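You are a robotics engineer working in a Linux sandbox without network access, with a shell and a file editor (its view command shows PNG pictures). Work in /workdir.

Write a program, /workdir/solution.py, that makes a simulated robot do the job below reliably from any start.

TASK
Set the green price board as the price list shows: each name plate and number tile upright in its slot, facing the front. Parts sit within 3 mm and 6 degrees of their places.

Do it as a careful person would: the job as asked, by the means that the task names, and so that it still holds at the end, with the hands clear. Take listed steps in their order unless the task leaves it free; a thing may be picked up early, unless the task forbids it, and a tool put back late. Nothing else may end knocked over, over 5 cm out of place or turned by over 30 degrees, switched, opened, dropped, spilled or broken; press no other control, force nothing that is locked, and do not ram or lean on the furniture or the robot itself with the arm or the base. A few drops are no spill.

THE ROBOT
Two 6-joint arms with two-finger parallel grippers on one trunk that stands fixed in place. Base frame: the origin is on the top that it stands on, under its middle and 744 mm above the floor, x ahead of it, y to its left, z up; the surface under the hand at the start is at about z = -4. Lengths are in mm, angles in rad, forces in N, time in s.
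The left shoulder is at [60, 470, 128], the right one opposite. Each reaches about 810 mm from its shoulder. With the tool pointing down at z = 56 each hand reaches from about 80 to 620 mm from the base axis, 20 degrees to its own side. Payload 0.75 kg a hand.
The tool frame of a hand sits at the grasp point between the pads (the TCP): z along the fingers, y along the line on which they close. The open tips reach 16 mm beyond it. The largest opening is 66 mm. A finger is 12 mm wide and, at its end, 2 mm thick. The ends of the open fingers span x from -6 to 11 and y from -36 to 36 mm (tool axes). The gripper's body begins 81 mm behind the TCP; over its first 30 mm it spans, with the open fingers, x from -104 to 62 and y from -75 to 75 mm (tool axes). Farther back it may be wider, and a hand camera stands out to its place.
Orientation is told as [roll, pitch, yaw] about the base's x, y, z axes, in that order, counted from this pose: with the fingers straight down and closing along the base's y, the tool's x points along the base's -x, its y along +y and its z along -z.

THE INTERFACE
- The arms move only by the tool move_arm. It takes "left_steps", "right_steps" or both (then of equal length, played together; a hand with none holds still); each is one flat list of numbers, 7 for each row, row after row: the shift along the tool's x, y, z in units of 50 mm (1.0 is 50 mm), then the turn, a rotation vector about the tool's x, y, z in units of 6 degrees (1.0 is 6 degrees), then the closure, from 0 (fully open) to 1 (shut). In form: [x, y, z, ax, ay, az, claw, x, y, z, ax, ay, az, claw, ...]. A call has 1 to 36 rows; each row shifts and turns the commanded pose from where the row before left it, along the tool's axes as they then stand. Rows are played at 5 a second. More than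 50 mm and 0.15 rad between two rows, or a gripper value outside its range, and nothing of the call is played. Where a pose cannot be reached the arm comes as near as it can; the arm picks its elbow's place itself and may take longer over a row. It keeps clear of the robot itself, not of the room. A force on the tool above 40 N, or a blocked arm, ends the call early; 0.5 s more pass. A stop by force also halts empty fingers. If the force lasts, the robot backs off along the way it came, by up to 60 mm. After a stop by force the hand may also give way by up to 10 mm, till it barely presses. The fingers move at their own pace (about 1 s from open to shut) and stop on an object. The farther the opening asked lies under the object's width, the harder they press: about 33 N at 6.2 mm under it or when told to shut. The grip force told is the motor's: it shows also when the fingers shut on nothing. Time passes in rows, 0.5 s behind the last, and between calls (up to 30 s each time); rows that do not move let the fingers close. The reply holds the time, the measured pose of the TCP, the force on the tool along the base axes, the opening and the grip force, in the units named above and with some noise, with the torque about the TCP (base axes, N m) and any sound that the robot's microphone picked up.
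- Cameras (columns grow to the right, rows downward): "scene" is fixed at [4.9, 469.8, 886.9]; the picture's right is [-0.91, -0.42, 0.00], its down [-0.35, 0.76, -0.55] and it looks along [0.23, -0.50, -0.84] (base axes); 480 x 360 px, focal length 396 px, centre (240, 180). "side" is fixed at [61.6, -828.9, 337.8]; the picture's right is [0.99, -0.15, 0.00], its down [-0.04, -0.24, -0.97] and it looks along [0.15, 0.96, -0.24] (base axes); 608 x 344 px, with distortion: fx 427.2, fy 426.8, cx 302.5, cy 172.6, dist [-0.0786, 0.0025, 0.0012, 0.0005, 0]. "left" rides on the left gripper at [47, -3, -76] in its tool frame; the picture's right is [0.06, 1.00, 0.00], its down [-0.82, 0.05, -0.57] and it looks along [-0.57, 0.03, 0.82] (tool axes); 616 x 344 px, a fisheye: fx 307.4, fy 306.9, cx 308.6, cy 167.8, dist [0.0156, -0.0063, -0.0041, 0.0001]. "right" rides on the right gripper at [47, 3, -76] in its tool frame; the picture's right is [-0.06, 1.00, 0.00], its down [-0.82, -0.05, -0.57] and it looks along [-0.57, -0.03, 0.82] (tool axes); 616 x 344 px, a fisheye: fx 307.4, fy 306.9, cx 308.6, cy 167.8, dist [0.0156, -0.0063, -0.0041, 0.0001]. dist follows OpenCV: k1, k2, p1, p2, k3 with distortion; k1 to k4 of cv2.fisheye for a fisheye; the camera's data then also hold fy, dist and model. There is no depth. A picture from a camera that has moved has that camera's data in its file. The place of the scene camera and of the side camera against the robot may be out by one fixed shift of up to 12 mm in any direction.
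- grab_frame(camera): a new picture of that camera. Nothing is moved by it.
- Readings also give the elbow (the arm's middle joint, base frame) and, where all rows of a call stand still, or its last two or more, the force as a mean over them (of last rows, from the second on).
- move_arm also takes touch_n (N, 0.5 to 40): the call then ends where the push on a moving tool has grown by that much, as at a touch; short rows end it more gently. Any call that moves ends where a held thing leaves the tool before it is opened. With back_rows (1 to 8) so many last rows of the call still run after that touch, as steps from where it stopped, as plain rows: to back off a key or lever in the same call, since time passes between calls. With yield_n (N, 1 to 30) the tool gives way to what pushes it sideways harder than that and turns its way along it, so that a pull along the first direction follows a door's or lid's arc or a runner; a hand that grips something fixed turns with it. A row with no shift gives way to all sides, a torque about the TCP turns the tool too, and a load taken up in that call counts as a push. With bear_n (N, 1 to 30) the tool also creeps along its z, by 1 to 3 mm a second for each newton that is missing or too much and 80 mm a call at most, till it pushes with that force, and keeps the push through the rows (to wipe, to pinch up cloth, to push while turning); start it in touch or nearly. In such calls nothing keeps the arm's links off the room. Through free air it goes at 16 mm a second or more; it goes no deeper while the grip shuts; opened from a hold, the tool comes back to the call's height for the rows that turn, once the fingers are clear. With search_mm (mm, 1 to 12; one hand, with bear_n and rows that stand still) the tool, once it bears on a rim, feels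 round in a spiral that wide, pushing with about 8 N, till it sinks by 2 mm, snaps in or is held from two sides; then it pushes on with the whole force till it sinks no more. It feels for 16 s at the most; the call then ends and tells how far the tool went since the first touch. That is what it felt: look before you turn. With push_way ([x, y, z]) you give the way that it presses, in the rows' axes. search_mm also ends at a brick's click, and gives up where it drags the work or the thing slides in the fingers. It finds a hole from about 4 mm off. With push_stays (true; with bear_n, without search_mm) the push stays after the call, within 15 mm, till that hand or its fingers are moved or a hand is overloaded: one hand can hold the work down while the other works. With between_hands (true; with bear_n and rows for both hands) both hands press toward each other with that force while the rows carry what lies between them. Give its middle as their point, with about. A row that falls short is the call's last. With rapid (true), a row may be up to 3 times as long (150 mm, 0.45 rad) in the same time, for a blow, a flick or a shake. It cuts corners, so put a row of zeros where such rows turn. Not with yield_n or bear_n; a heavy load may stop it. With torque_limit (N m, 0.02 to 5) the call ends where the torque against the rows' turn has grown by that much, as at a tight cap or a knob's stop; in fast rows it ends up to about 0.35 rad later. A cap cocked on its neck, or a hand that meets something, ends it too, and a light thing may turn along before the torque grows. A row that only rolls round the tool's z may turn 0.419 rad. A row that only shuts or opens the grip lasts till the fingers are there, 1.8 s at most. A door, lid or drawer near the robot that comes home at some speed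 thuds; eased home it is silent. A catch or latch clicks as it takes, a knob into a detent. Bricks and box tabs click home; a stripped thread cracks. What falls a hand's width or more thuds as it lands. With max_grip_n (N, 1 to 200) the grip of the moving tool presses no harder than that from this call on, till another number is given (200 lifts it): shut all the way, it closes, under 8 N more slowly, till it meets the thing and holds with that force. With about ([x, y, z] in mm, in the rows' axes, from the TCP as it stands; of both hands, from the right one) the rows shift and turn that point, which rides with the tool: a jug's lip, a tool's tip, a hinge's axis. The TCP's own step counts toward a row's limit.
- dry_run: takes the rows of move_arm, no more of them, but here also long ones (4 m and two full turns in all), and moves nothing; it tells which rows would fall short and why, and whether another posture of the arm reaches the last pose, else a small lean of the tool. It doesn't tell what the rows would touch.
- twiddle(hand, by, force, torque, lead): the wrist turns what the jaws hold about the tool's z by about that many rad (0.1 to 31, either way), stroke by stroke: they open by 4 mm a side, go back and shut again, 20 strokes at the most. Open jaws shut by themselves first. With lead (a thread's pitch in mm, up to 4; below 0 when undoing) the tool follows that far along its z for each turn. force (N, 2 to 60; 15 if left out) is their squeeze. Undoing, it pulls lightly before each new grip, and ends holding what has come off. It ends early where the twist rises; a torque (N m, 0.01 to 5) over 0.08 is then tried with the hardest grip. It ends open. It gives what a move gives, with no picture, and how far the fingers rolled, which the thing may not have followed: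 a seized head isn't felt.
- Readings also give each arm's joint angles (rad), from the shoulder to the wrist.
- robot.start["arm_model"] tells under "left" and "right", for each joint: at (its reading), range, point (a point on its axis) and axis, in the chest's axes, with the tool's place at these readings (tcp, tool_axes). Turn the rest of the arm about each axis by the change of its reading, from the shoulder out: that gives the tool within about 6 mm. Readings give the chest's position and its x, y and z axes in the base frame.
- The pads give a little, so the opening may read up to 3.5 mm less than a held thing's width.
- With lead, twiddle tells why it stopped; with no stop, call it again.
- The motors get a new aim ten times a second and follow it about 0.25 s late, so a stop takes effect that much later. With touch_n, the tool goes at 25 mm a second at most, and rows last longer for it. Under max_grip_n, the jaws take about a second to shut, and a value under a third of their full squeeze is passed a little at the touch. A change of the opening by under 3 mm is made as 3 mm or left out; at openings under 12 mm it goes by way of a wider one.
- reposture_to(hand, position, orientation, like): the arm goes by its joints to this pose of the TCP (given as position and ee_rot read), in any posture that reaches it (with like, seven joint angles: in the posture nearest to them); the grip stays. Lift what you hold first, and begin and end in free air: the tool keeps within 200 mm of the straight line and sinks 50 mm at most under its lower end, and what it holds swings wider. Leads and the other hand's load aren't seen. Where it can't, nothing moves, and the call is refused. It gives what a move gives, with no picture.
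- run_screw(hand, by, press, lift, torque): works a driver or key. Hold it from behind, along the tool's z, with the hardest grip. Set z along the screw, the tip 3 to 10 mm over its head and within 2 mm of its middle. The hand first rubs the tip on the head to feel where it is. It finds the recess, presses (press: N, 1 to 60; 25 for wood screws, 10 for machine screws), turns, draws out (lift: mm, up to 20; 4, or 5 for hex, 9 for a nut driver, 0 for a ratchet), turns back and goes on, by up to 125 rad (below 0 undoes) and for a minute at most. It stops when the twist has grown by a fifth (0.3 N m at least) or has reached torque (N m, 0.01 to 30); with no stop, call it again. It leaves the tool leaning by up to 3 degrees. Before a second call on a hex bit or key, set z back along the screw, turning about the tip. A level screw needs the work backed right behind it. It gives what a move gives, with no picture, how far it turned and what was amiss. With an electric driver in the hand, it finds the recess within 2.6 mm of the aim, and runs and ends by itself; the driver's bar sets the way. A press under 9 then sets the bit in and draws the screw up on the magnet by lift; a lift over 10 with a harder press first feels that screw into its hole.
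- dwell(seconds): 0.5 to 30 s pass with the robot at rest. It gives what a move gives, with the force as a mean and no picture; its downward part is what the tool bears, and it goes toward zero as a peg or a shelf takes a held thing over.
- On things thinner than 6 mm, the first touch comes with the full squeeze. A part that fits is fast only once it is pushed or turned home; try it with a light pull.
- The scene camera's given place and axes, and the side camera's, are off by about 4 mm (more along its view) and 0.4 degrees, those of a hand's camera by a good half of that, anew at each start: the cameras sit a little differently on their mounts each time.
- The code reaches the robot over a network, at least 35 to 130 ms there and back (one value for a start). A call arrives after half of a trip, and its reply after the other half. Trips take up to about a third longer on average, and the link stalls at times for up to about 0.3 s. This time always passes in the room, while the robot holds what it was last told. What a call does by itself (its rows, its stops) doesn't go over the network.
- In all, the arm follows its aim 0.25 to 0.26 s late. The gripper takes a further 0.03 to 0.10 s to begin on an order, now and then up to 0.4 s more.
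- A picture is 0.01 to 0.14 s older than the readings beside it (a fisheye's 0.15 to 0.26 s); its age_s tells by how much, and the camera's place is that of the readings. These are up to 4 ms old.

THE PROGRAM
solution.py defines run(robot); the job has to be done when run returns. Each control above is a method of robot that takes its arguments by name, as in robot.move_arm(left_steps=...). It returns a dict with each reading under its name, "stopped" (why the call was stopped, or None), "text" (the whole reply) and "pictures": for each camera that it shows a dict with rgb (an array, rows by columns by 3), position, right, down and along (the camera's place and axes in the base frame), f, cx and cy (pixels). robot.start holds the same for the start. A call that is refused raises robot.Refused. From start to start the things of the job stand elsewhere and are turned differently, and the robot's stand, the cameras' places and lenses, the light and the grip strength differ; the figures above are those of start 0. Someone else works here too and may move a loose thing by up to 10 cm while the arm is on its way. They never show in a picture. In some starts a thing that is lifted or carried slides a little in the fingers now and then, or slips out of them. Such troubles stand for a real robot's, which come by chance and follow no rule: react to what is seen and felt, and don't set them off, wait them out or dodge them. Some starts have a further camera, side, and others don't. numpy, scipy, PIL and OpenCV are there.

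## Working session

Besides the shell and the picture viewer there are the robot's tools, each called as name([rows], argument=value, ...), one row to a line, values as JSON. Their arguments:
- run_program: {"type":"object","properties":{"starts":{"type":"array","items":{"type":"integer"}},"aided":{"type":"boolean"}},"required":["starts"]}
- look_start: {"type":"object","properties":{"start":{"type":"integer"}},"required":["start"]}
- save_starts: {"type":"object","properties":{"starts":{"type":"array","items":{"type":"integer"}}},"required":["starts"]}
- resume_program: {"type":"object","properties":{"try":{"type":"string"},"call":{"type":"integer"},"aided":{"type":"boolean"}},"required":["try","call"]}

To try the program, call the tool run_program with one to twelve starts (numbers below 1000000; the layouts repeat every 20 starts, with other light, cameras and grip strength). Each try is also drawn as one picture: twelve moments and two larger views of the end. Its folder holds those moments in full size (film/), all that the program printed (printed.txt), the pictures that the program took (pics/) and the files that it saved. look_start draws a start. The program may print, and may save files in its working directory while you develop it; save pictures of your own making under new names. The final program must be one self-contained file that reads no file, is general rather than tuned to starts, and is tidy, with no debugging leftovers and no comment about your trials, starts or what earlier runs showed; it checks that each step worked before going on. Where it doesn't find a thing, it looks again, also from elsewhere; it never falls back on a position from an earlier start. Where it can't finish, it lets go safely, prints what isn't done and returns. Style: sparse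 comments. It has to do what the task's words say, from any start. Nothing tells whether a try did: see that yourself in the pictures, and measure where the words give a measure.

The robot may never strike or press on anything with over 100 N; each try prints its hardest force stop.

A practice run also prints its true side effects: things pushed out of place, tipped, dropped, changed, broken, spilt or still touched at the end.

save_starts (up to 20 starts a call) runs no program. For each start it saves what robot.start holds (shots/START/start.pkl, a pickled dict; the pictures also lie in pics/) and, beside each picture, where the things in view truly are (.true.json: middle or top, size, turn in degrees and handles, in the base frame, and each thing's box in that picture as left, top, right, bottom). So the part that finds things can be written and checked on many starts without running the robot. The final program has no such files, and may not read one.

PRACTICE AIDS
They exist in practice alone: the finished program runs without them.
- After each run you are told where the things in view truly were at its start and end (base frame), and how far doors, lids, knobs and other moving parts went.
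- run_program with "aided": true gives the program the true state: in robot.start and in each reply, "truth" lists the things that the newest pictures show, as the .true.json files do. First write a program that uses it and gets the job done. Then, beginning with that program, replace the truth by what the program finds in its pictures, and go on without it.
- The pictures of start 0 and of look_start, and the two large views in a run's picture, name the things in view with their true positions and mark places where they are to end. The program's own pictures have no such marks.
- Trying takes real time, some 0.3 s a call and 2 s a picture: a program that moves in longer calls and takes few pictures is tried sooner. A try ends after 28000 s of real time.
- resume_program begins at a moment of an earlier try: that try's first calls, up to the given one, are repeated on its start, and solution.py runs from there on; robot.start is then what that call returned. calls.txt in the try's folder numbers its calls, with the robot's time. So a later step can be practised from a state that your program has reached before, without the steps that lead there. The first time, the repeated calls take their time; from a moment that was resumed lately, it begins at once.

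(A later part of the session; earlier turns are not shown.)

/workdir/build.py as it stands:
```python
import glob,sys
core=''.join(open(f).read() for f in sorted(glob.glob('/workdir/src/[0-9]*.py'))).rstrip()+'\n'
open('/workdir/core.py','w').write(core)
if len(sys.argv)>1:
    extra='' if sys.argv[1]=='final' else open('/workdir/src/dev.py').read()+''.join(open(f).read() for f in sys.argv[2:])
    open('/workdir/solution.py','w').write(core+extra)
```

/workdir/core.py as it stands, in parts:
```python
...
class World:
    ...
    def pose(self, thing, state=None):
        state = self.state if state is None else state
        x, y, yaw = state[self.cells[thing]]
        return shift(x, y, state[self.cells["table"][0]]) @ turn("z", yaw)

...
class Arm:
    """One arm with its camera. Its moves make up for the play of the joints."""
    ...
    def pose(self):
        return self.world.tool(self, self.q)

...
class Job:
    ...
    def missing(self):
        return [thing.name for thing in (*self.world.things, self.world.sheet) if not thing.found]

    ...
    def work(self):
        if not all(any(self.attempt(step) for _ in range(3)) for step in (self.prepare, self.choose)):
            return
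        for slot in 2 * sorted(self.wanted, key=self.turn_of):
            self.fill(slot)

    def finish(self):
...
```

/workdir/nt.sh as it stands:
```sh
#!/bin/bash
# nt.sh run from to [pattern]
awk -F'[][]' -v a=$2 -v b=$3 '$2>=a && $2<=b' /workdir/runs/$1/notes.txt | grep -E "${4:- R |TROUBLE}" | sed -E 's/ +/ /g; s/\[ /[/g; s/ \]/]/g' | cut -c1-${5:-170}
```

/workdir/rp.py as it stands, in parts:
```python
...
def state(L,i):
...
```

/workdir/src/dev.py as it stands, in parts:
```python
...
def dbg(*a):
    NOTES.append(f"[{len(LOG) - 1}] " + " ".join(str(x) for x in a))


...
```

run_program(starts=[18,102,40,41,45,46,47,55], aided=true)

```text
start 18: the program ran to its end; ended at 590 s after 358 calls; force stops 0; side effects: none; picture: runs/024_start18/film.png
truly, at the start (base frame, mm): price board middle [370.0, 57.0, 60.0], turned -85.0 degrees; kiwi name plate middle [453.0, 340.0, 63.0], turned -114.0 degrees; number zero tile middle [217.0, -228.0, 33.0], turned -88.0 degrees; number seven tile middle [310.0, -271.0, 53.0], turned -88.0 degrees; number five tile middle [266.0, -318.0, 43.0], turned -88.0 degrees; avocado name plate middle [327.0, 396.0, 33.0], turned -114.0 degrees; number one tile middle [220.0, -320.0, 33.0], turned -88.0 degrees; number four tile middle [264.0, -272.0, 43.0], turned -88.0 degrees; number eight tile middle [312.0, -317.0, 53.0], turned -88.0 degrees; lime name plate middle [369.0, 377.0, 43.0], turned -114.0 degrees; number zero tile middle [218.0, -274.0, 33.0], turned -88.0 degrees; number five tile middle [267.0, -364.0, 43.0], turned -88.0 degrees; number nine tile middle [313.0, -362.0, 53.0], turned -88.0 degrees; number six tile middle [309.0, -225.0, 53.0], turned -88.0 degrees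; number three tile middle [263.0, -226.0, 43.0], turned -88.0 degrees; tile holder middle [265.0, -295.0, 19.0], turned -88.0 degrees
truly, at the end (base frame, mm): price board middle [370.0, 57.0, 60.0], turned -85.0 degrees; kiwi name plate middle [312.0, 138.0, 38.0], turned -85.0 degrees; number zero tile middle [323.0, 23.0, 38.0], turned -85.0 degrees; number seven tile middle [328.0, -34.0, 38.0], turned -85.0 degrees; number five tile middle [331.0, -76.0, 38.0], turned -85.0 degrees; avocado name plate middle [362.0, 143.0, 70.0], turned -85.0 degrees; number one tile middle [372.0, 27.0, 70.0], turned -85.0 degrees; number four tile middle [377.0, -29.0, 70.0], turned -85.0 degrees; number eight tile middle [381.0, -71.0, 70.0], turned -85.0 degrees; lime name plate middle [412.0, 146.0, 102.0], turned -85.0 degrees; number zero tile middle [422.0, 31.0, 102.0], turned -85.0 degrees; number five tile middle [427.0, -25.0, 102.0], turned -85.0 degrees; number nine tile middle [431.0, -66.0, 102.0], turned -85.0 degrees; lemon name plate middle [411.0, 358.0, 53.0], turned -114.0 degrees; number two tile middle [219.0, -366.0, 33.0], turned -88.0 degrees; plate holder middle [390.0, 368.0, 24.0], turned -114.0 degrees
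The price board is set.
calls 359 cpu 34

start 102: the program ran to its end; ended at 615 s after 363 calls; force stops 0; side effects: none; picture: runs/024_start102/film.png
truly, at the start (base frame, mm): price board middle [306.0, 15.0, 56.0], turned -105.0 degrees; kiwi name plate middle [492.0, 333.0, 59.0], turned -94.0 degrees; number zero tile middle [327.0, -208.0, 29.0], turned -102.0 degrees; number seven tile middle [408.0, -273.0, 49.0], turned -102.0 degrees; number five tile middle [353.0, -308.0, 39.0], turned -102.0 degrees; avocado name plate middle [354.0, 342.0, 29.0], turned -94.0 degrees; number one tile middle [308.0, -298.0, 29.0], turned -102.0 degrees; number four tile middle [363.0, -263.0, 39.0], turned -102.0 degrees; number eight tile middle [398.0, -318.0, 49.0], turned -102.0 degrees; lime name plate middle [400.0, 339.0, 39.0], turned -94.0 degrees; number zero tile middle [318.0, -253.0, 29.0], turned -102.0 degrees; number five tile middle [343.0, -353.0, 39.0], turned -102.0 degrees; number nine tile middle [388.0, -363.0, 49.0], turned -102.0 degrees; number six tile middle [417.0, -228.0, 49.0], turned -102.0 degrees; tile holder middle [358.0, -286.0, 15.0], turned -102.0 degrees; number two tile middle [298.0, -343.0, 29.0], turned -102.0 degrees
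truly, at the end (base frame, mm): price board middle [306.0, 15.0, 56.0], turned -105.0 degrees; kiwi name plate middle [280.0, 111.0, 34.0], turned -105.0 degrees; number zero tile middle [250.0, -1.0, 34.0], turned -106.0 degrees; number seven tile middle [235.0, -55.0, 34.0], turned -105.0 degrees; number five tile middle [331.0, -82.0, 98.0], turned -105.0 degrees; avocado name plate middle [328.0, 98.0, 66.0], turned -105.0 degrees; number one tile middle [298.0, -15.0, 66.0], turned -105.0 degrees; number four tile middle [283.0, -69.0, 66.0], turned -106.0 degrees; number eight tile middle [272.0, -109.0, 66.0], turned -105.0 degrees; lime name plate middle [377.0, 85.0, 98.0], turned -105.0 degrees; number zero tile middle [346.0, -27.0, 98.0], turned -105.0 degrees; number five tile middle [223.0, -95.0, 34.0], turned -106.0 degrees; number nine tile middle [320.0, -122.0, 98.0], turned -105.0 degrees; number two tile middle [298.0, -343.0, 29.0], turned -102.0 degrees; lemon name plate middle [446.0, 336.0, 49.0], turned -94.0 degrees; plate holder middle [423.0, 338.0, 20.0], turned -94.0 degrees
The price board is set.
calls 364 cpu 42

start 40: the program ran to its end; ended at 533 s after 328 calls; force stops 0; side effects: none; picture: runs/024_start40/film.png
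truly, at the start (base frame, mm): price board middle [312.0, 19.0, 54.0], turned -99.0 degrees; kiwi name plate middle [369.0, 284.0, 57.0], turned -96.0 degrees; number zero tile middle [247.0, -206.0, 27.0], turned -106.0 degrees; number seven tile middle [323.0, -275.0, 47.0], turned -106.0 degrees; number five tile middle [266.0, -307.0, 37.0], turned -106.0 degrees; avocado name plate middle [232.0, 298.0, 27.0], turned -96.0 degrees; number one tile middle [222.0, -294.0, 27.0], turned -106.0 degrees; number four tile middle [279.0, -262.0, 37.0], turned -106.0 degrees; number eight tile middle [311.0, -319.0, 47.0], turned -106.0 degrees; lime name plate middle [278.0, 293.0, 37.0], turned -96.0 degrees; number zero tile middle [234.0, -250.0, 27.0], turned -106.0 degrees; number five tile middle [254.0, -351.0, 37.0], turned -106.0 degrees; number nine tile middle [298.0, -363.0, 47.0], turned -106.0 degrees; price list middle [525.0, 81.0, 127.0], turned -96.0 degrees; lemon name plate middle [323.0, 288.0, 47.0], turned -96.0 degrees; number six tile middle [335.0, -230.0, 47.0], turned -106.0 degrees
truly, at the end (base frame, mm): price board middle [312.0, 19.0, 54.0], turned -99.0 degrees; kiwi name plate middle [276.0, 112.0, 32.0], turned -99.0 degrees; number zero tile middle [357.0, -18.0, 96.0], turned -99.0 degrees; number seven tile middle [250.0, -58.0, 32.0], turned -99.0 degrees; number five tile middle [243.0, -100.0, 32.0], turned -99.0 degrees; avocado name plate middle [325.0, 105.0, 64.0], turned -99.0 degrees; number one tile middle [308.0, -11.0, 64.0], turned -99.0 degrees; number four tile middle [299.0, -66.0, 64.0], turned -99.0 degrees; number eight tile middle [293.0, -107.0, 64.0], turned -99.0 degrees; lime name plate middle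 [375.0, 97.0, 96.0], turned -99.0 degrees; number zero tile middle [258.0, -3.0, 32.0], turned -99.0 degrees; number five tile middle [349.0, -74.0, 96.0], turned -99.0 degrees; number nine tile middle [342.0, -115.0, 96.0], turned -99.0 degrees; number two tile middle [210.0, -339.0, 27.0], turned -106.0 degrees; lemon name plate middle [323.0, 288.0, 47.0], turned -96.0 degrees; plate holder middle [300.0, 291.0, 18.0], turned -96.0 degrees
The price board is set.
calls 329 cpu 35

start 41: the program ran to its end; ended at 686 s after 374 calls; force stops 0; side effects: none; picture: runs/024_start41/film.png
truly, at the start (base frame, mm): price board middle [268.0, 47.0, 53.0], turned -109.0 degrees; kiwi name plate middle [379.0, 380.0, 56.0], turned -78.0 degrees; number zero tile middle [93.0, -187.0, 26.0], turned -84.0 degrees; number seven tile middle [190.0, -222.0, 46.0], turned -84.0 degrees; number five tile middle [149.0, -273.0, 36.0], turned -84.0 degrees; avocado name plate middle [244.0, 351.0, 26.0], turned -78.0 degrees; number one tile middle [103.0, -278.0, 26.0], turned -84.0 degrees; number four tile middle [144.0, -228.0, 36.0], turned -84.0 degrees; number eight tile middle [195.0, -268.0, 46.0], turned -84.0 degrees; lime name plate middle [289.0, 360.0, 36.0], turned -78.0 degrees; number zero tile middle [98.0, -233.0, 26.0], turned -84.0 degrees; number five tile middle [154.0, -319.0, 36.0], turned -84.0 degrees; number nine tile middle [200.0, -314.0, 46.0], turned -84.0 degrees; price list middle [512.0, -39.0, 126.0], turned -95.0 degrees; number six tile middle [184.0, -177.0, 46.0], turned -84.0 degrees; tile holder middle [147.0, -250.0, 12.0], turned -84.0 degrees
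truly, at the end (base frame, mm): price board middle [268.0, 47.0, 53.0], turned -109.0 degrees; kiwi name plate middle [248.0, 144.0, 31.0], turned -109.0 degrees; number zero tile middle [212.0, 34.0, 31.0], turned -109.0 degrees; number seven tile middle [194.0, -19.0, 31.0], turned -109.0 degrees; number five tile middle [288.0, -50.0, 95.0], turned -109.0 degrees; avocado name plate middle [296.0, 128.0, 63.0], turned -109.0 degrees; number one tile middle [259.0, 18.0, 63.0], turned -109.0 degrees; number four tile middle [241.0, -35.0, 63.0], turned -109.0 degrees; number eight tile middle [228.0, -75.0, 63.0], turned -109.0 degrees; lime name plate middle [343.0, 113.0, 95.0], turned -109.0 degrees; number zero tile middle [306.0, 2.0, 95.0], turned -109.0 degrees; number five tile middle [180.0, -58.0, 31.0], turned -108.0 degrees; number nine tile middle [275.0, -91.0, 95.0], turned -109.0 degrees; lemon name plate middle [334.0, 370.0, 46.0], turned -78.0 degrees; plate holder middle [312.0, 365.0, 17.0], turned -78.0 degrees; number two tile middle [109.0, -324.0, 26.0], turned -83.0 degrees
The price board is set.
calls 375 cpu 51

start 45: the program ran to its end; ended at 605 s after 364 calls; force stops 0; side effects: none; picture: runs/024_start45/film.png
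truly, at the start (base frame, mm): price board middle [305.0, 7.0, 56.0], turned -95.0 degrees; kiwi name plate middle [321.0, 306.0, 59.0], turned -93.0 degrees; number zero tile middle [318.0, -284.0, 29.0], turned -75.0 degrees; number seven tile middle [419.0, -305.0, 49.0], turned -75.0 degrees; number five tile middle [386.0, -361.0, 39.0], turned -75.0 degrees; avocado name plate middle [183.0, 312.0, 29.0], turned -93.0 degrees; number one tile middle [341.0, -373.0, 29.0], turned -75.0 degrees; number four tile middle [374.0, -317.0, 39.0], turned -75.0 degrees; number eight tile middle [430.0, -350.0, 49.0], turned -75.0 degrees; lime name plate middle [229.0, 310.0, 39.0], turned -93.0 degrees; number zero tile middle [330.0, -328.0, 29.0], turned -75.0 degrees; number five tile middle [397.0, -406.0, 39.0], turned -75.0 degrees; number nine tile middle [442.0, -394.0, 49.0], turned -75.0 degrees; number three tile middle [362.0, -272.0, 39.0], turned -75.0 degrees; number six tile middle [407.0, -261.0, 49.0], turned -75.0 degrees; number two tile middle [353.0, -417.0, 29.0], turned -75.0 degrees
truly, at the end (base frame, mm): price board middle [305.0, 7.0, 56.0], turned -95.0 degrees; kiwi name plate middle [263.0, 96.0, 34.0], turned -95.0 degrees; number zero tile middle [253.0, -19.0, 34.0], turned -95.0 degrees; number seven tile middle [248.0, -75.0, 34.0], turned -95.0 degrees; number five tile middle [246.0, -117.0, 34.0], turned -95.0 degrees; avocado name plate middle [313.0, 92.0, 66.0], turned -95.0 degrees; number one tile middle [303.0, -23.0, 66.0], turned -94.0 degrees; number four tile middle [299.0, -79.0, 66.0], turned -95.0 degrees; number eight tile middle [295.0, -121.0, 66.0], turned -95.0 degrees; lime name plate middle [362.0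, 88.0, 98.0], turned -95.0 degrees; number zero tile middle [353.0, -27.0, 98.0], turned -95.0 degrees; number five tile middle [348.0, -83.0, 98.0], turned -94.0 degrees; number nine tile middle [345.0, -125.0, 98.0], turned -95.0 degrees; number two tile middle [352.0, -417.0, 29.0], turned -76.0 degrees; lemon name plate middle [275.0, 308.0, 49.0], turned -93.0 degrees; tile holder middle [379.0, -339.0, 15.0], turned -76.0 degrees
307 advance [0] it is not seated
The price board is set.
calls 365 cpu 44

start 46: the program ran to its end; ended at 569 s after 347 calls; force stops 0; side effects: none; picture: runs/024_start46/film.png
truly, at the start (base frame, mm): price board middle [401.0, 8.0, 53.0], turned -88.0 degrees; kiwi name plate middle [327.0, 356.0, 56.0], turned -49.0 degrees; number zero tile middle [304.0, -276.0, 26.0], turned -71.0 degrees; number seven tile middle [406.0, -289.0, 46.0], turned -71.0 degrees; number five tile middle [378.0, -348.0, 36.0], turned -71.0 degrees; avocado name plate middle [222.0, 267.0, 26.0], turned -49.0 degrees; number one tile middle [335.0, -363.0, 26.0], turned -71.0 degrees; number four tile middle [363.0, -305.0, 36.0], turned -71.0 degrees; number eight tile middle [421.0, -333.0, 46.0], turned -71.0 degrees; lime name plate middle [257.0, 297.0, 36.0], turned -49.0 degrees; number zero tile middle [319.0, -320.0, 26.0], turned -71.0 degrees; number five tile middle [393.0, -391.0, 36.0], turned -71.0 degrees; number nine tile middle [437.0, -376.0, 46.0], turned -71.0 degrees; number three tile middle [348.0, -261.0, 36.0], turned -71.0 degrees; number six tile middle [391.0, -246.0, 46.0], turned -71.0 degrees; tile holder middle [370.0, -326.0, 12.0], turned -71.0 degrees
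truly, at the end (base frame, mm): price board middle [401.0, 8.0, 53.0], turned -88.0 degrees; kiwi name plate middle [348.0, 92.0, 31.0], turned -88.0 degrees; number zero tile middle [452.0, -20.0, 95.0], turned -88.0 degrees; number seven tile middle [354.0, -79.0, 31.0], turned -89.0 degrees; number five tile middle [454.0, -75.0, 95.0], turned -88.0 degrees; avocado name plate middle [399.0, 94.0, 63.0], turned -88.0 degrees; number one tile middle [402.0, -21.0, 63.0], turned -88.0 degrees; number four tile middle [404.0, -78.0, 63.0], turned -88.0 degrees; number eight tile middle [405.0, -119.0, 63.0], turned -88.0 degrees; lime name plate middle [448.0, 96.0, 95.0], turned -88.0 degrees; number zero tile middle [352.0, -23.0, 31.0], turned -88.0 degrees; number five tile middle [356.0, -121.0, 31.0], turned -88.0 degrees; number nine tile middle [455.0, -118.0, 95.0], turned -88.0 degrees; number two tile middle [350.0, -407.0, 26.0], turned -71.0 degrees; lemon name plate middle [292.0, 327.0, 46.0], turned -49.0 degrees; plate holder middle [274.0, 312.0, 17.0], turned -49.0 degrees
The price board is set.
calls 348 cpu 33

start 47: the program ran to its end; ended at 571 s after 329 calls; force stops 0; side effects: none; picture: runs/024_start47/film.png
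truly, at the start (base frame, mm): price board middle [290.0, 75.0, 55.0], turned -85.0 degrees; kiwi name plate middle [355.0, 354.0, 58.0], turned -115.0 degrees; number zero tile middle [237.0, -158.0, 28.0], turned -89.0 degrees; number seven tile middle [329.0, -202.0, 48.0], turned -89.0 degrees; number five tile middle [284.0, -249.0, 38.0], turned -89.0 degrees; avocado name plate middle [230.0, 414.0, 28.0], turned -115.0 degrees; number one tile middle [238.0, -250.0, 28.0], turned -89.0 degrees; number four tile middle [283.0, -203.0, 38.0], turned -89.0 degrees; number eight tile middle [330.0, -248.0, 48.0], turned -89.0 degrees; lime name plate middle [271.0, 394.0, 38.0], turned -115.0 degrees; number zero tile middle [237.0, -204.0, 28.0], turned -89.0 degrees; number five tile middle [285.0, -295.0, 38.0], turned -89.0 degrees; number nine tile middle [331.0, -294.0, 48.0], turned -89.0 degrees; price list middle [562.0, 123.0, 127.0], turned -93.0 degrees; number six tile middle [328.0, -156.0, 48.0], turned -89.0 degrees; number three tile middle [283.0, -157.0, 38.0], turned -89.0 degrees
truly, at the end (base frame, mm): price board middle [290.0, 75.0, 55.0], turned -85.0 degrees; kiwi name plate middle [233.0, 157.0, 33.0], turned -85.0 degrees; number zero tile middle [342.0, 49.0, 97.0], turned -85.0 degrees; number seven tile middle [247.0, -15.0, 33.0], turned -85.0 degrees; number five tile middle [250.0, -57.0, 33.0], turned -85.0 degrees; avocado name plate middle [283.0, 160.0, 65.0], turned -85.0 degrees; number one tile middle [292.0, 44.0, 65.0], turned -85.0 degrees; number four tile middle [297.0, -11.0, 65.0], turned -85.0 degrees; number eight tile middle [300.0, -53.0, 65.0], turned -86.0 degrees; lime name plate middle [333.0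, 165.0, 97.0], turned -85.0 degrees; number zero tile middle [242.0, 41.0, 33.0], turned -86.0 degrees; number five tile middle [346.0, -7.0, 97.0], turned -85.0 degrees; number nine tile middle [350.0, -49.0, 97.0], turned -85.0 degrees; lemon name plate middle [313.0, 374.0, 48.0], turned -115.0 degrees; plate holder middle [292.0, 384.0, 19.0], turned -115.0 degrees; number two tile middle [239.0, -296.0, 28.0], turned -89.0 degrees
The price board is set.
calls 330 cpu 32

start 55: the program ran to its end; ended at 1037 s after 558 calls; force stops 0; side effects: none; picture: runs/024_start55/film.png
truly, at the start (base frame, mm): price board middle [304.0, 66.0, 55.0], turned 93.0 degrees; kiwi name plate middle [362.0, 368.0, 58.0], turned -88.0 degrees; number zero tile middle [223.0, -179.0, 28.0], turned -94.0 degrees; number seven tile middle [312.0, -231.0, 48.0], turned -94.0 degrees; number five tile middle [263.0, -274.0, 38.0], turned -94.0 degrees; avocado name plate middle [224.0, 363.0, 28.0], turned -88.0 degrees; number one tile middle [217.0, -271.0, 28.0], turned -94.0 degrees; number four tile middle [266.0, -228.0, 38.0], turned -94.0 degrees; number eight tile middle [309.0, -277.0, 48.0], turned -94.0 degrees; lime name plate middle [270.0, 365.0, 38.0], turned -88.0 degrees; number zero tile middle [220.0, -225.0, 28.0], turned -94.0 degrees; number five tile middle [260.0, -319.0, 38.0], turned -94.0 degrees; number nine tile middle [306.0, -322.0, 48.0], turned -94.0 degrees; number six tile middle [315.0, -185.0, 48.0], turned -94.0 degrees; price list middle [498.0, 42.0, 128.0], turned -89.0 degrees; number three tile middle [269.0, -182.0, 38.0], turned -94.0 degrees
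truly, at the end (base frame, mm): price board middle [304.0, 66.0, 55.0], turned 93.0 degrees; kiwi name plate middle [358.0, -17.0, 33.0], turned 93.0 degrees; number zero tile middle [252.0, 93.0, 97.0], turned 93.0 degrees; number seven tile middle [349.0, 154.0, 33.0], turned 93.0 degrees; number five tile middle [249.0, 149.0, 97.0], turned 93.0 degrees; avocado name plate middle [308.0, -20.0, 65.0], turned 93.0 degrees; number one tile middle [302.0, 95.0, 65.0], turned 93.0 degrees; number four tile middle [299.0, 151.0, 65.0], turned 93.0 degrees; number eight tile middle [297.0, 193.0, 65.0], turned 93.0 degrees; lime name plate middle [258.0, -22.0, 97.0], turned 93.0 degrees; number zero tile middle [352.0, 98.0, 33.0], turned 93.0 degrees; number five tile middle [347.0, 196.0, 33.0], turned 93.0 degrees; number nine tile middle [247.0, 191.0, 97.0], turned 93.0 degrees; lemon name plate middle [316.0, 366.0, 48.0], turned -88.0 degrees; plate holder middle [293.0, 366.0, 19.0], turned -88.0 degrees; number two tile middle [214.0, -317.0, 28.0], turned -94.0 degrees
The price board is set.
calls 559 cpu 54
```

```bash
cd /workdir && cat > src/x7.py <<'EOF'


def dev_main(job):
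    rng = np.random.default_rng(int(abs(job.arms[0].reading[:3, 3].sum()) * 1000))
    plain, w = Arm.travel, job.world

    def travel(arm, goal):
        if not job.missing() and rng.random() < 0.12:
            near = min(w.things, key=lambda t: np.linalg.norm((w.pose(t) - goal)[:2, 3]))
            thing = near if rng.random() < 0.7 else w.things[rng.integers(3)]
            a, r = rng.uniform(0, 6.28), rng.uniform(5, 100)
            w.state[w.cells[thing]] += [r * np.cos(a), r * np.sin(a), rng.normal(0, r / 800)]
            dbg("R MOVED", thing.name, round(r), "holding" if arm.part else "")
        return plain(arm, goal)
    Arm.travel = travel
    try:
        job.work()
    finally:
        job.finish()
EOF
python3 build.py dev src/x7.py
```

```text
(no output)
```

run_program(starts=[63,64,66,68,69,77], aided=true)

```text
start 63: the program ran to its end; ended at 708 s after 385 calls; force stops 0; side effects: none; picture: runs/025_start63/film.png
truly, at the start (base frame, mm): price board middle [261.0, 46.0, 50.0], turned -87.0 degrees; kiwi name plate middle [303.0, 318.0, 53.0], turned -113.0 degrees; number zero tile middle [327.0, -186.0, 23.0], turned -101.0 degrees; number seven tile middle [408.0, -249.0, 43.0], turned -101.0 degrees; number five tile middle [354.0, -285.0, 33.0], turned -101.0 degrees; avocado name plate middle [176.0, 372.0, 23.0], turned -113.0 degrees; number one tile middle [309.0, -276.0, 23.0], turned -101.0 degrees; number four tile middle [363.0, -240.0, 33.0], turned -101.0 degrees; number eight tile middle [399.0, -294.0, 43.0], turned -101.0 degrees; lime name plate middle [218.0, 354.0, 33.0], turned -113.0 degrees; number zero tile middle [318.0, -231.0, 23.0], turned -101.0 degrees; number five tile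 middle [345.0, -330.0, 33.0], turned -101.0 degrees; number nine tile middle [390.0, -339.0, 43.0], turned -101.0 degrees; number three tile middle [372.0, -195.0, 33.0], turned -101.0 degrees; number six tile middle [417.0, -203.0, 43.0], turned -101.0 degrees; number two tile middle [300.0, -321.0, 23.0], turned -101.0 degrees
truly, at the end (base frame, mm): price board middle [261.0, 46.0, 50.0], turned -87.0 degrees; kiwi name plate middle [205.0, 129.0, 28.0], turned -87.0 degrees; number zero tile middle [213.0, 13.0, 28.0], turned -87.0 degrees; number seven tile middle [216.0, -44.0, 28.0], turned -87.0 degrees; number five tile middle [315.0, -37.0, 92.0], turned -87.0 degrees; avocado name plate middle [256.0, 132.0, 60.0], turned -87.0 degrees; number one tile middle [263.0, 16.0, 60.0], turned -87.0 degrees; number four tile middle [266.0, -40.0, 60.0], turned -87.0 degrees; number eight tile middle [268.0, -82.0, 60.0], turned -87.0 degrees; lime name plate middle [305.0, 135.0, 92.0], turned -87.0 degrees; number zero tile middle [313.0, 19.0, 92.0], turned -87.0 degrees; number five tile middle [219.0, -85.0, 28.0], turned -87.0 degrees; number nine tile middle [318.0, -79.0, 92.0], turned -87.0 degrees; lemon name plate middle [260.0, 336.0, 43.0], turned -113.0 degrees; number two tile middle [300.0, -321.0, 23.0], turned -101.0 degrees; plate holder middle [239.0, 345.0, 14.0], turned -113.0 degrees
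83 advance [1] no longer there: price board
98 advance [1] no longer there: price board
The price board is set.
calls 386 cpu 60

start 64: the program ran to its end; ended at 743 s after 412 calls; force stops 0; side effects: none; picture: runs/025_start64/film.png
truly, at the start (base frame, mm): price board middle [280.0, 62.0, 59.0], turned -75.0 degrees; kiwi name plate middle [368.0, 355.0, 62.0], turned -114.0 degrees; number zero tile middle [301.0, -168.0, 32.0], turned -104.0 degrees; number seven tile middle [380.0, -234.0, 52.0], turned -104.0 degrees; number five tile middle [324.0, -268.0, 42.0], turned -104.0 degrees; avocado name plate middle [241.0, 412.0, 32.0], turned -114.0 degrees; number one tile middle [279.0, -257.0, 32.0], turned -104.0 degrees; number four tile middle [335.0, -224.0, 42.0], turned -104.0 degrees; number eight tile middle [369.0, -279.0, 52.0], turned -104.0 degrees; lime name plate middle [284.0, 393.0, 42.0], turned -114.0 degrees; number zero tile middle [290.0, -213.0, 32.0], turned -104.0 degrees; number five tile middle [313.0, -313.0, 42.0], turned -104.0 degrees; number nine tile middle [358.0, -324.0, 52.0], turned -104.0 degrees; number three tile middle [346.0, -179.0, 42.0], turned -104.0 degrees; number six tile middle [391.0, -190.0, 52.0], turned -104.0 degrees; price list middle [538.0, 88.0, 132.0], turned -96.0 degrees
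truly, at the end (base frame, mm): price board middle [280.0, 62.0, 59.0], turned -75.0 degrees; kiwi name plate middle [210.0, 132.0, 37.0], turned -75.0 degrees; number zero tile middle [336.0, 46.0, 101.0], turned -76.0 degrees; number seven tile middle [253.0, -34.0, 37.0], turned -75.0 degrees; number five tile middle [263.0, -74.0, 37.0], turned -75.0 degrees; avocado name plate middle [258.0, 146.0, 69.0], turned -75.0 degrees; number one tile middle [287.0, 33.0, 69.0], turned -75.0 degrees; number four tile middle [302.0, -21.0, 69.0], turned -75.0 degrees; number eight tile middle [312.0, -62.0, 69.0], turned -75.0 degrees; lime name plate middle [306.0, 158.0, 101.0], turned -75.0 degrees; number zero tile middle [239.0, 21.0, 37.0], turned -75.0 degrees; number five tile middle [349.0, -9.0, 101.0], turned -75.0 degrees; number nine tile middle [360.0, -49.0, 101.0], turned -75.0 degrees; lemon name plate middle [326.0, 374.0, 52.0], turned -114.0 degrees; plate holder middle [305.0, 384.0, 23.0], turned -114.0 degrees; number two tile middle [269.0, -302.0, 32.0], turned -104.0 degrees
48 advance [1] no longer there: price board
71 advance [1] no longer there: price board
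184 advance [6] no longer there: price board
345 advance [4] no longer there: price board
360 advance [4] no longer there: price board
The price board is set.
calls 413 cpu 61

start 66: the program ran to its end; ended at 957 s after 510 calls; force stops 0; side effects: none; picture: runs/025_start66/film.png
truly, at the start (base frame, mm): price board middle [401.0, 8.0, 59.0], turned -88.0 degrees; kiwi name plate middle [327.0, 356.0, 62.0], turned -49.0 degrees; number zero tile middle [304.0, -276.0, 32.0], turned -71.0 degrees; number seven tile middle [406.0, -289.0, 52.0], turned -71.0 degrees; number five tile middle [378.0, -348.0, 42.0], turned -71.0 degrees; avocado name plate middle [222.0, 267.0, 32.0], turned -49.0 degrees; number one tile middle [335.0, -363.0, 32.0], turned -71.0 degrees; number four tile middle [363.0, -305.0, 42.0], turned -71.0 degrees; number eight tile middle [421.0, -333.0, 52.0], turned -71.0 degrees; lime name plate middle [257.0, 297.0, 42.0], turned -49.0 degrees; number zero tile middle [319.0, -320.0, 32.0], turned -71.0 degrees; number five tile middle [393.0, -391.0, 42.0], turned -71.0 degrees; number nine tile middle [437.0, -376.0, 52.0], turned -71.0 degrees; number six tile middle [391.0, -246.0, 52.0], turned -71.0 degrees; number three tile middle [348.0, -261.0, 42.0], turned -71.0 degrees; number two tile middle [350.0, -407.0, 32.0], turned -71.0 degrees
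truly, at the end (base frame, mm): price board middle [401.0, 8.0, 59.0], turned -88.0 degrees; kiwi name plate middle [348.0, 92.0, 37.0], turned -88.0 degrees; number zero tile middle [452.0, -20.0, 101.0], turned -88.0 degrees; number seven tile middle [354.0, -79.0, 37.0], turned -88.0 degrees; number five tile middle [454.0, -76.0, 101.0], turned -88.0 degrees; avocado name plate middle [398.0, 95.0, 69.0], turned -88.0 degrees; number one tile middle [402.0, -21.0, 69.0], turned -88.0 degrees; number four tile middle [404.0, -78.0, 69.0], turned -88.0 degrees; number eight tile middle [406.0, -120.0, 69.0], turned -88.0 degrees; lime name plate middle [449.0, 95.0, 101.0], turned -88.0 degrees; number zero tile middle [352.0, -23.0, 37.0], turned -88.0 degrees; number five tile middle [355.0, -121.0, 37.0], turned -88.0 degrees; number nine tile middle [455.0, -118.0, 101.0], turned -88.0 degrees; number two tile middle [350.0, -407.0, 32.0], turned -71.0 degrees; lemon name plate middle [292.0, 327.0, 52.0], turned -49.0 degrees; plate holder middle [274.0, 312.0, 23.0], turned -49.0 degrees
103 advance [3] no longer there: price board
140 advance [5] it slipped from the fingers
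177 advance [5] it slipped from the fingers
239 advance [5] it is not seated
253 advance [6] no longer there: tile holder
428 advance [4] it slipped from the fingers
476 advance [4] it is not seated
The price board is set.
calls 511 cpu 89

start 68: the program ran to its end; ended at 702 s after 402 calls; force stops 0; side effects: none; picture: runs/025_start68/film.png
truly, at the start (base frame, mm): price board middle [307.0, -20.0, 56.0], turned -90.0 degrees; kiwi name plate middle [278.0, 243.0, 59.0], turned -93.0 degrees; number zero tile middle [295.0, -275.0, 29.0], turned -115.0 degrees; number seven tile middle [359.0, -355.0, 49.0], turned -115.0 degrees; number five tile middle [298.0, -377.0, 39.0], turned -115.0 degrees; avocado name plate middle [140.0, 250.0, 29.0], turned -93.0 degrees; number one tile middle [256.0, -358.0, 29.0], turned -115.0 degrees; number four tile middle [317.0, -336.0, 39.0], turned -115.0 degrees; number eight tile middle [339.0, -397.0, 49.0], turned -115.0 degrees; lime name plate middle [186.0, 248.0, 39.0], turned -93.0 degrees; number zero tile middle [275.0, -316.0, 29.0], turned -115.0 degrees; number five tile middle [278.0, -419.0, 39.0], turned -115.0 degrees; number nine tile middle [320.0, -439.0, 49.0], turned -115.0 degrees; number six tile middle [378.0, -313.0, 49.0], turned -115.0 degrees; number three tile middle [336.0, -294.0, 39.0], turned -115.0 degrees; number two tile middle [237.0, -400.0, 29.0], turned -115.0 degrees
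truly, at the end (base frame, mm): price board middle [307.0, -20.0, 56.0], turned -90.0 degrees; kiwi name plate middle [257.0, 65.0, 34.0], turned -90.0 degrees; number zero tile middle [257.0, -50.0, 34.0], turned -90.0 degrees; number seven tile middle [257.0, -106.0, 34.0], turned -90.0 degrees; number five tile middle [257.0, -148.0, 34.0], turned -90.0 degrees; avocado name plate middle [307.0, 66.0, 66.0], turned -90.0 degrees; number one tile middle [307.0, -50.0, 66.0], turned -90.0 degrees; number four tile middle [307.0, -107.0, 66.0], turned -90.0 degrees; number eight tile middle [307.0, -148.0, 66.0], turned -90.0 degrees; lime name plate middle [357.0, 66.0, 98.0], turned -90.0 degrees; number zero tile middle [357.0, -50.0, 98.0], turned -90.0 degrees; number five tile middle [357.0, -107.0, 98.0], turned -90.0 degrees; number nine tile middle [357.0, -148.0, 98.0], turned -90.0 degrees; number two tile middle [236.0, -400.0, 29.0], turned -115.0 degrees; tile holder middle [306.0, -357.0, 15.0], turned -115.0 degrees; number six tile middle [377.0, -314.0, 49.0], turned -115.0 degrees
195 advance [6] no longer there: tile holder
The price board is set.
calls 403 cpu 52

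start 69: the program ran to its end; ended at 1870 s after 776 calls; force stops 6, the hardest at 49 N; side effects: none; picture: runs/025_start69/film.png
truly, at the start (base frame, mm): price board middle [246.0, 67.0, 52.0], turned -78.0 degrees; kiwi name plate middle [378.0, 427.0, 55.0], turned -74.0 degrees; number zero tile middle [259.0, -163.0, 25.0], turned -84.0 degrees; number seven tile middle [355.0, -199.0, 45.0], turned -84.0 degrees; number five tile middle [314.0, -250.0, 35.0], turned -84.0 degrees; avocado name plate middle [246.0, 388.0, 25.0], turned -74.0 degrees; number one tile middle [268.0, -254.0, 25.0], turned -84.0 degrees; number four tile middle [309.0, -204.0, 35.0], turned -84.0 degrees; number eight tile middle [359.0, -245.0, 45.0], turned -84.0 degrees; lime name plate middle [290.0, 401.0, 35.0], turned -74.0 degrees; number zero tile middle [263.0, -209.0, 25.0], turned -84.0 degrees; number five tile middle [318.0, -296.0, 35.0], turned -84.0 degrees; number nine tile middle [364.0, -291.0, 45.0], turned -84.0 degrees; number six tile middle [350.0, -154.0, 45.0], turned -84.0 degrees; number three tile middle [304.0, -158.0, 35.0], turned -84.0 degrees; price list middle [514.0, -11.0, 124.0], turned -74.0 degrees
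truly, at the end (base frame, mm): price board middle [248.0, 72.0, 52.0], turned -76.0 degrees; kiwi name plate middle [179.0, 143.0, 30.0], turned -76.0 degrees; number zero tile middle [304.0, 55.0, 94.0], turned -76.0 degrees; number seven tile middle [220.0, -24.0, 30.0], turned -76.0 degrees; number five tile middle [318.0, 0.0, 94.0], turned -76.0 degrees; avocado name plate middle [227.0, 156.0, 62.0], turned -76.0 degrees; number one tile middle [256.0, 42.0, 62.0], turned -76.0 degrees; number four tile middle [269.0, -12.0, 62.0], turned -76.0 degrees; number eight tile middle [279.0, -52.0, 62.0], turned -76.0 degrees; lime name plate middle [276.0, 168.0, 94.0], turned -76.0 degrees; number zero tile middle [207.0, 30.0, 30.0], turned -76.0 degrees; number five tile middle [231.0, -64.0, 30.0], turned -76.0 degrees; number nine tile middle [328.0, -40.0, 94.0], turned -76.0 degrees; lemon name plate middle [334.0, 414.0, 45.0], turned -74.0 degrees; plate holder middle [312.0, 407.0, 16.0], turned -74.0 degrees; number two tile middle [337.0, -257.0, 25.0], turned -97.0 degrees
89 advance [2] no longer there: price board
246 advance [10] no longer there: price board
307 advance [0] it slipped from the fingers
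353 advance [0] it is not seated
416 advance [0] the fingers missed it
434 advance [0] the fingers missed it
488 advance [0] the fingers missed it
522 advance [0] right arm: stopped in row 8 (right hand): the force on the tool passed its limit at 43 N (the readin
537 advance [0] right arm: stopped in row 10 (right hand): the force on the tool passed its limit at 48 N (the readi
542 advance [4] no longer there: plate holder
637 advance [0] the fingers missed it
674 advance [0] right arm: stopped in row 6 (right hand): the force on the tool passed its limit at 49 N (the readin
689 advance [0] right arm: stopped in row 10 (right hand): the force on the tool passed its limit at 42 N (the readi
701 advance [0] right arm: stopped in row 8 (right hand): the force on the tool passed its limit at 44 N (the readin
738 advance [0] something is in the way
751 advance [0] right arm: stopped in row 10 (right hand): the force on the tool passed its limit at 45 N (the readi
776 advance [0] the fingers missed it
Not done: bottom line, name
Last trouble: the fingers missed it
calls 777 cpu 366

start 77: the program ran to its end; ended at 807 s after 436 calls; force stops 0; side effects: none; picture: runs/025_start77/film.png
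truly, at the start (base frame, mm): price board middle [291.0, 41.0, 51.0], turned -82.0 degrees; kiwi name plate middle [345.0, 357.0, 54.0], turned -86.0 degrees; number zero tile middle [205.0, -209.0, 24.0], turned -90.0 degrees; number seven tile middle [297.0, -256.0, 44.0], turned -90.0 degrees; number five tile middle [251.0, -302.0, 34.0], turned -90.0 degrees; avocado name plate middle [207.0, 346.0, 24.0], turned -86.0 degrees; number one tile middle [205.0, -301.0, 24.0], turned -90.0 degrees; number four tile middle [251.0, -256.0, 34.0], turned -90.0 degrees; number eight tile middle [297.0, -302.0, 44.0], turned -90.0 degrees; lime name plate middle [253.0, 350.0, 34.0], turned -86.0 degrees; number zero tile middle [205.0, -255.0, 24.0], turned -90.0 degrees; number five tile middle [251.0, -348.0, 34.0], turned -90.0 degrees; number nine tile middle [297.0, -348.0, 44.0], turned -90.0 degrees; number six tile middle [297.0, -210.0, 44.0], turned -90.0 degrees; number three tile middle [251.0, -210.0, 34.0], turned -90.0 degrees; tile holder middle [251.0, -279.0, 10.0], turned -90.0 degrees
truly, at the end (base frame, mm): price board middle [291.0, 41.0, 51.0], turned -82.0 degrees; kiwi name plate middle [229.0, 118.0, 29.0], turned -82.0 degrees; number zero tile middle [246.0, 4.0, 29.0], turned -82.0 degrees; number seven tile middle [254.0, -51.0, 29.0], turned -82.0 degrees; number five tile middle [353.0, -37.0, 93.0], turned -82.0 degrees; avocado name plate middle [279.0, 126.0, 61.0], turned -82.0 degrees; number one tile middle [296.0, 11.0, 61.0], turned -82.0 degrees; number four tile middle [303.0, -45.0, 61.0], turned -82.0 degrees; number eight tile middle [310.0, -86.0, 61.0], turned -82.0 degrees; lime name plate middle [328.0, 133.0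, 93.0], turned -82.0 degrees; number zero tile middle [345.0, 18.0, 93.0], turned -82.0 degrees; number five tile middle [260.0, -93.0, 29.0], turned -82.0 degrees; number nine tile middle [359.0, -79.0, 93.0], turned -82.0 degrees; lemon name plate middle [299.0, 353.0, 44.0], turned -86.0 degrees; plate holder middle [276.0, 352.0, 15.0], turned -86.0 degrees; number two tile middle [204.0, -347.0, 24.0], turned -90.0 degrees
97 advance [3] no longer there: tile holder
136 advance [5] no longer there: tile holder
157 advance [5] no longer there: price board
172 advance [5] no longer there: price board
266 advance [9] no longer there: price board
362 advance [0] no longer there: price board
The price board is set.
calls 437 cpu 71
```

```bash
cd /workdir && ./nt.sh 025_start69 300 545 " R |TROUBLE|edge_on" 175
```

```text
[304] seize R left o5.0 True pad [-41. 0. 35.4] F[4.9 0. 0.]
[306] attempt TROUBLE advance [0] it slipped from the fingers
[314] R locate 1.4 [353.5 420. 67.1] tilt 0 yaw 108 up[-0. -0. 1.] true kiwi name pl [4.5 1. -1.1] tilt 0 yaw -72.0
[314] way_round R [1. -1. -0.3 -0.8] False
[314] picks R 471 left span 6.0 upright True pad [-41. 0. 35.] z [0. 0. -1.] gap 17.0
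[334] creep R miss [0.1 0.3 -0.3] F[0.2 1. 1.5]
[335] seize R left o5.0 True pad [-40.8 0. 35.1] F[0.6 -0.1 2.3]
[340] edge_on True [1.1 -0.5] 0.3 True
[352] edge_on False [-0.4 -0.1] 0.2 True
[352] attempt TROUBLE advance [0] it is not seated
[356] R MOVED price board 64 
[360] R locate -1.1 [174.7 138.6 32.2] tilt 179 yaw 102 up[0. -0. -1.] true kiwi name pl [4.3 2.4 -2.2] tilt 0 yaw -78.0
[360] way_round R [1.2 -0.7 -0.5 -1.6] False
[385] R locate 1.2 [304.9 -153.8 15.4] tilt 121 yaw -176 up[-0.2 -0.8 -0.5] true kiwi name pl [-125.9 294.8 14.6] tilt 0 yaw -78.0
[385] way_round R [0.1 -1.3 -0.1 -1.6] False
[394] R locate 1.9 [304.8 -154.6 13.3] tilt 123 yaw 7 up[0.2 0.8 -0.5] true kiwi name pl [-125.8 295.6 16.7] tilt 0 yaw -78.0
[394] way_round R [0.1 -2.6 -0.1 -3.4] False
[394] picks R 509 right span 6.0 upright False pad [-57. 0. 17.] z [-0. -0.4 -0.9] gap 24.0
[412] creep R miss [-0.3 -8.4 -21.9] F[-0.7 2.1 10.6]
[415] attempt TROUBLE advance [0] the fingers missed it
[423] R locate 0.8 [297.3 -156.3 5.6] tilt 92 yaw -171 up[0. -1. -0.] true kiwi name pl [-118.3 299.3 24.4] tilt 0 yaw -76.0
[423] way_round R [0. -1.7 -0. -1.9] False
[423] drag R False to [297.3 -156.3 5.6]
[423] picks R 27 right span 52.0 upright False pad [60. 0. 26.] z [-0. 0. -1.] gap 63.0
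[430] creep R miss [-0.8 0.9 -10.5] F[-2.3 -4.2 17.6]
[433] attempt TROUBLE advance [0] the fingers missed it
[438] R MOVED tile holder 16 
[442] R locate 0.7 [303.4 -147.6 15.7] tilt 18 yaw 9 up[0. -0.3 1.] true kiwi name pl [-124.4 290.6 14.3] tilt 0 yaw -76.0
[442] way_round R [0.1 -1.1 -0.1 -0.8] False
[464] R MOVED tile holder 5 
[468] R locate 1.0 [261.2 -201.7 5.1] tilt 90 yaw -86 up[0. 1. 0.] true kiwi name pl [-82.2 344.7 24.9] tilt 0 yaw -76.0
[468] way_round R [0. -0.1 -0. -2.8] True
[473] R MOVED plate holder 33 
[477] R locate 1.7 [261.4 -201.7 5.5] tilt 88 yaw 95 up[0. -1. 0.] true kiwi name pl [-82.4 344.7 24.5] tilt 0 yaw -76.0
[477] way_round R [0. 0. -2.8 -0.] False
[477] drag R False to [261.4 -201.7 5.5]
[477] picks R 20 right span 52.0 upright False pad [-57. 0. 26.] z [-0. 0. -1.] gap 63.0
[478] R MOVED tile holder 93 
[484] creep R miss [-0.9 0.2 -11.5] F[-1.1 -2.9 13.3]
[487] attempt TROUBLE advance [0] the fingers missed it
[496] R locate 1.6 [299.7 -182.9 13.2] tilt 67 yaw -17 up[0.1 -0.9 0.4] true kiwi name pl [-120.7 325.9 16.8] tilt 0 yaw -76.0
[496] way_round R [0. -1.3 -0. -0.8] False
[507] creep R miss [-13.1 -1. -37.2] F[1.4 -7.3 26.1]
[509] drag R True to [289.7 -200.2 13.2]
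[517] R locate 1.8 [298.8 -157.7 8.1] tilt 77 yaw -171 up[-0.1 1. 0.2] true kiwi name pl [-119.8 300.7 21.9] tilt 0 yaw -76.0
[517] way_round R [0. -1.1 -0. -1.4] True
[517] picks R 322 right span 52.0 upright False pad [0. 0. 26.] z [0. 0.2 -1.] gap 63.0
[521] attempt TROUBLE advance [0] right arm: stopped in row 8 (right hand): the force on the tool passed its limit at 43 N (the readings are from after the stop); the commande
[530] R locate 1.9 [299.3 -157.6 9.1] tilt 102 yaw -173 up[-0.1 -1. -0.2] true kiwi name pl [-120.3 300.6 20.9] tilt 0 yaw -76.0
[530] way_round R [0. -1.2 -0. -1.5] False
[531] R MOVED tile holder 25 
[536] attempt TROUBLE advance [0] right arm: stopped in row 10 (right hand): the force on the tool passed its limit at 48 N (the readings are from after the stop); the command
[541] attempt TROUBLE advance [4] no longer there: plate holder
```

```bash
cd /workdir && grep -E "track .* -$" runs/02[0-4]_*/notes.txt | cut -c6-100 | head -40; echo; ./nt.sh 025_start69 0 400 "MOVED tile|track.*tile holder" 120 | tail -14
```

```text
020_start40/notes.txt:[18] track left tile holder -
020_start40/notes.txt:[23] track right plate holder -
020_start40/notes.txt:[39] track left plate holder -
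020_start40/notes.txt:[203] track left price board -
020_start40/notes.txt:[247] track left plate holder -
020_start40/notes.txt:[249] track left plate holder -
020_start43/notes.txt:[234] track left plate holder -
020_start43/notes.txt:[267] track left plate holder -
020_start43/notes.txt:[270] track left plate holder -
020_start43/notes.txt:[272] track left plate holder -
020_start43/notes.txt:[274] track left plate holder -
020_start43/notes.txt:[277] track left plate holder -
020_start43/notes.txt:[280] track left plate holder -
020_start43/notes.txt:[282] track left plate holder -
020_start43/notes.txt:[284] track left plate holder -
020_start43/notes.txt:[287] track left plate holder -
020_start43/notes.txt:[290] track left plate holder -
020_start43/notes.txt:[292] track left plate holder -
020_start43/notes.txt:[294] track left plate holder -
020_start43/notes.txt:[297] track left plate holder -
020_start43/notes.txt:[300] track left plate holder -
020_start43/notes.txt:[302] track left plate holder -
020_start43/notes.txt:[304] track left plate holder -
020_start43/notes.txt:[307] track left plate holder -
020_start43/notes.txt:[310] track left plate holder -
020_start43/notes.txt:[312] track left plate holder -
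020_start43/notes.txt:[314] track left plate holder -
020_start43/notes.txt:[317] track left plate holder -
020_start43/notes.txt:[320] track left plate holder -
020_start43/notes.txt:[322] track left plate holder -
020_start43/notes.txt:[324] track left plate holder -
021_start40/notes.txt:[184] track left price board -
021_start40/notes.txt:[202] track left price board -
021_start43/notes.txt:[223] track left plate holder -
022_start40/notes.txt:[232] track left price board -
022_start41/notes.txt:[199] track left plate holder -
022_start41/notes.txt:[232] track left plate holder -
023_start42/notes.txt:[280] track left plate holder -
023_start42/notes.txt:[308] track left plate holder -
023_start42/notes.txt:[310] track left plate holder -

[275] track right tile holder q0.97 s363 [308.8 -230.4 -84.2] z-6.7
[277] track right tile holder q0.94 s315 [308.8 -230.1 -84.1] z-6.7
[297] R MOVED tile holder 48 
[372] track left tile holder -
[375] track right tile holder -
[377] track right tile holder -
[379] track right tile holder -
[381] track right tile holder -
[383] track right tile holder -
[388] track right tile holder -
[390] track right tile holder -
[392] track right tile holder -
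[394] track right tile holder -
[398] track right tile holder -
```

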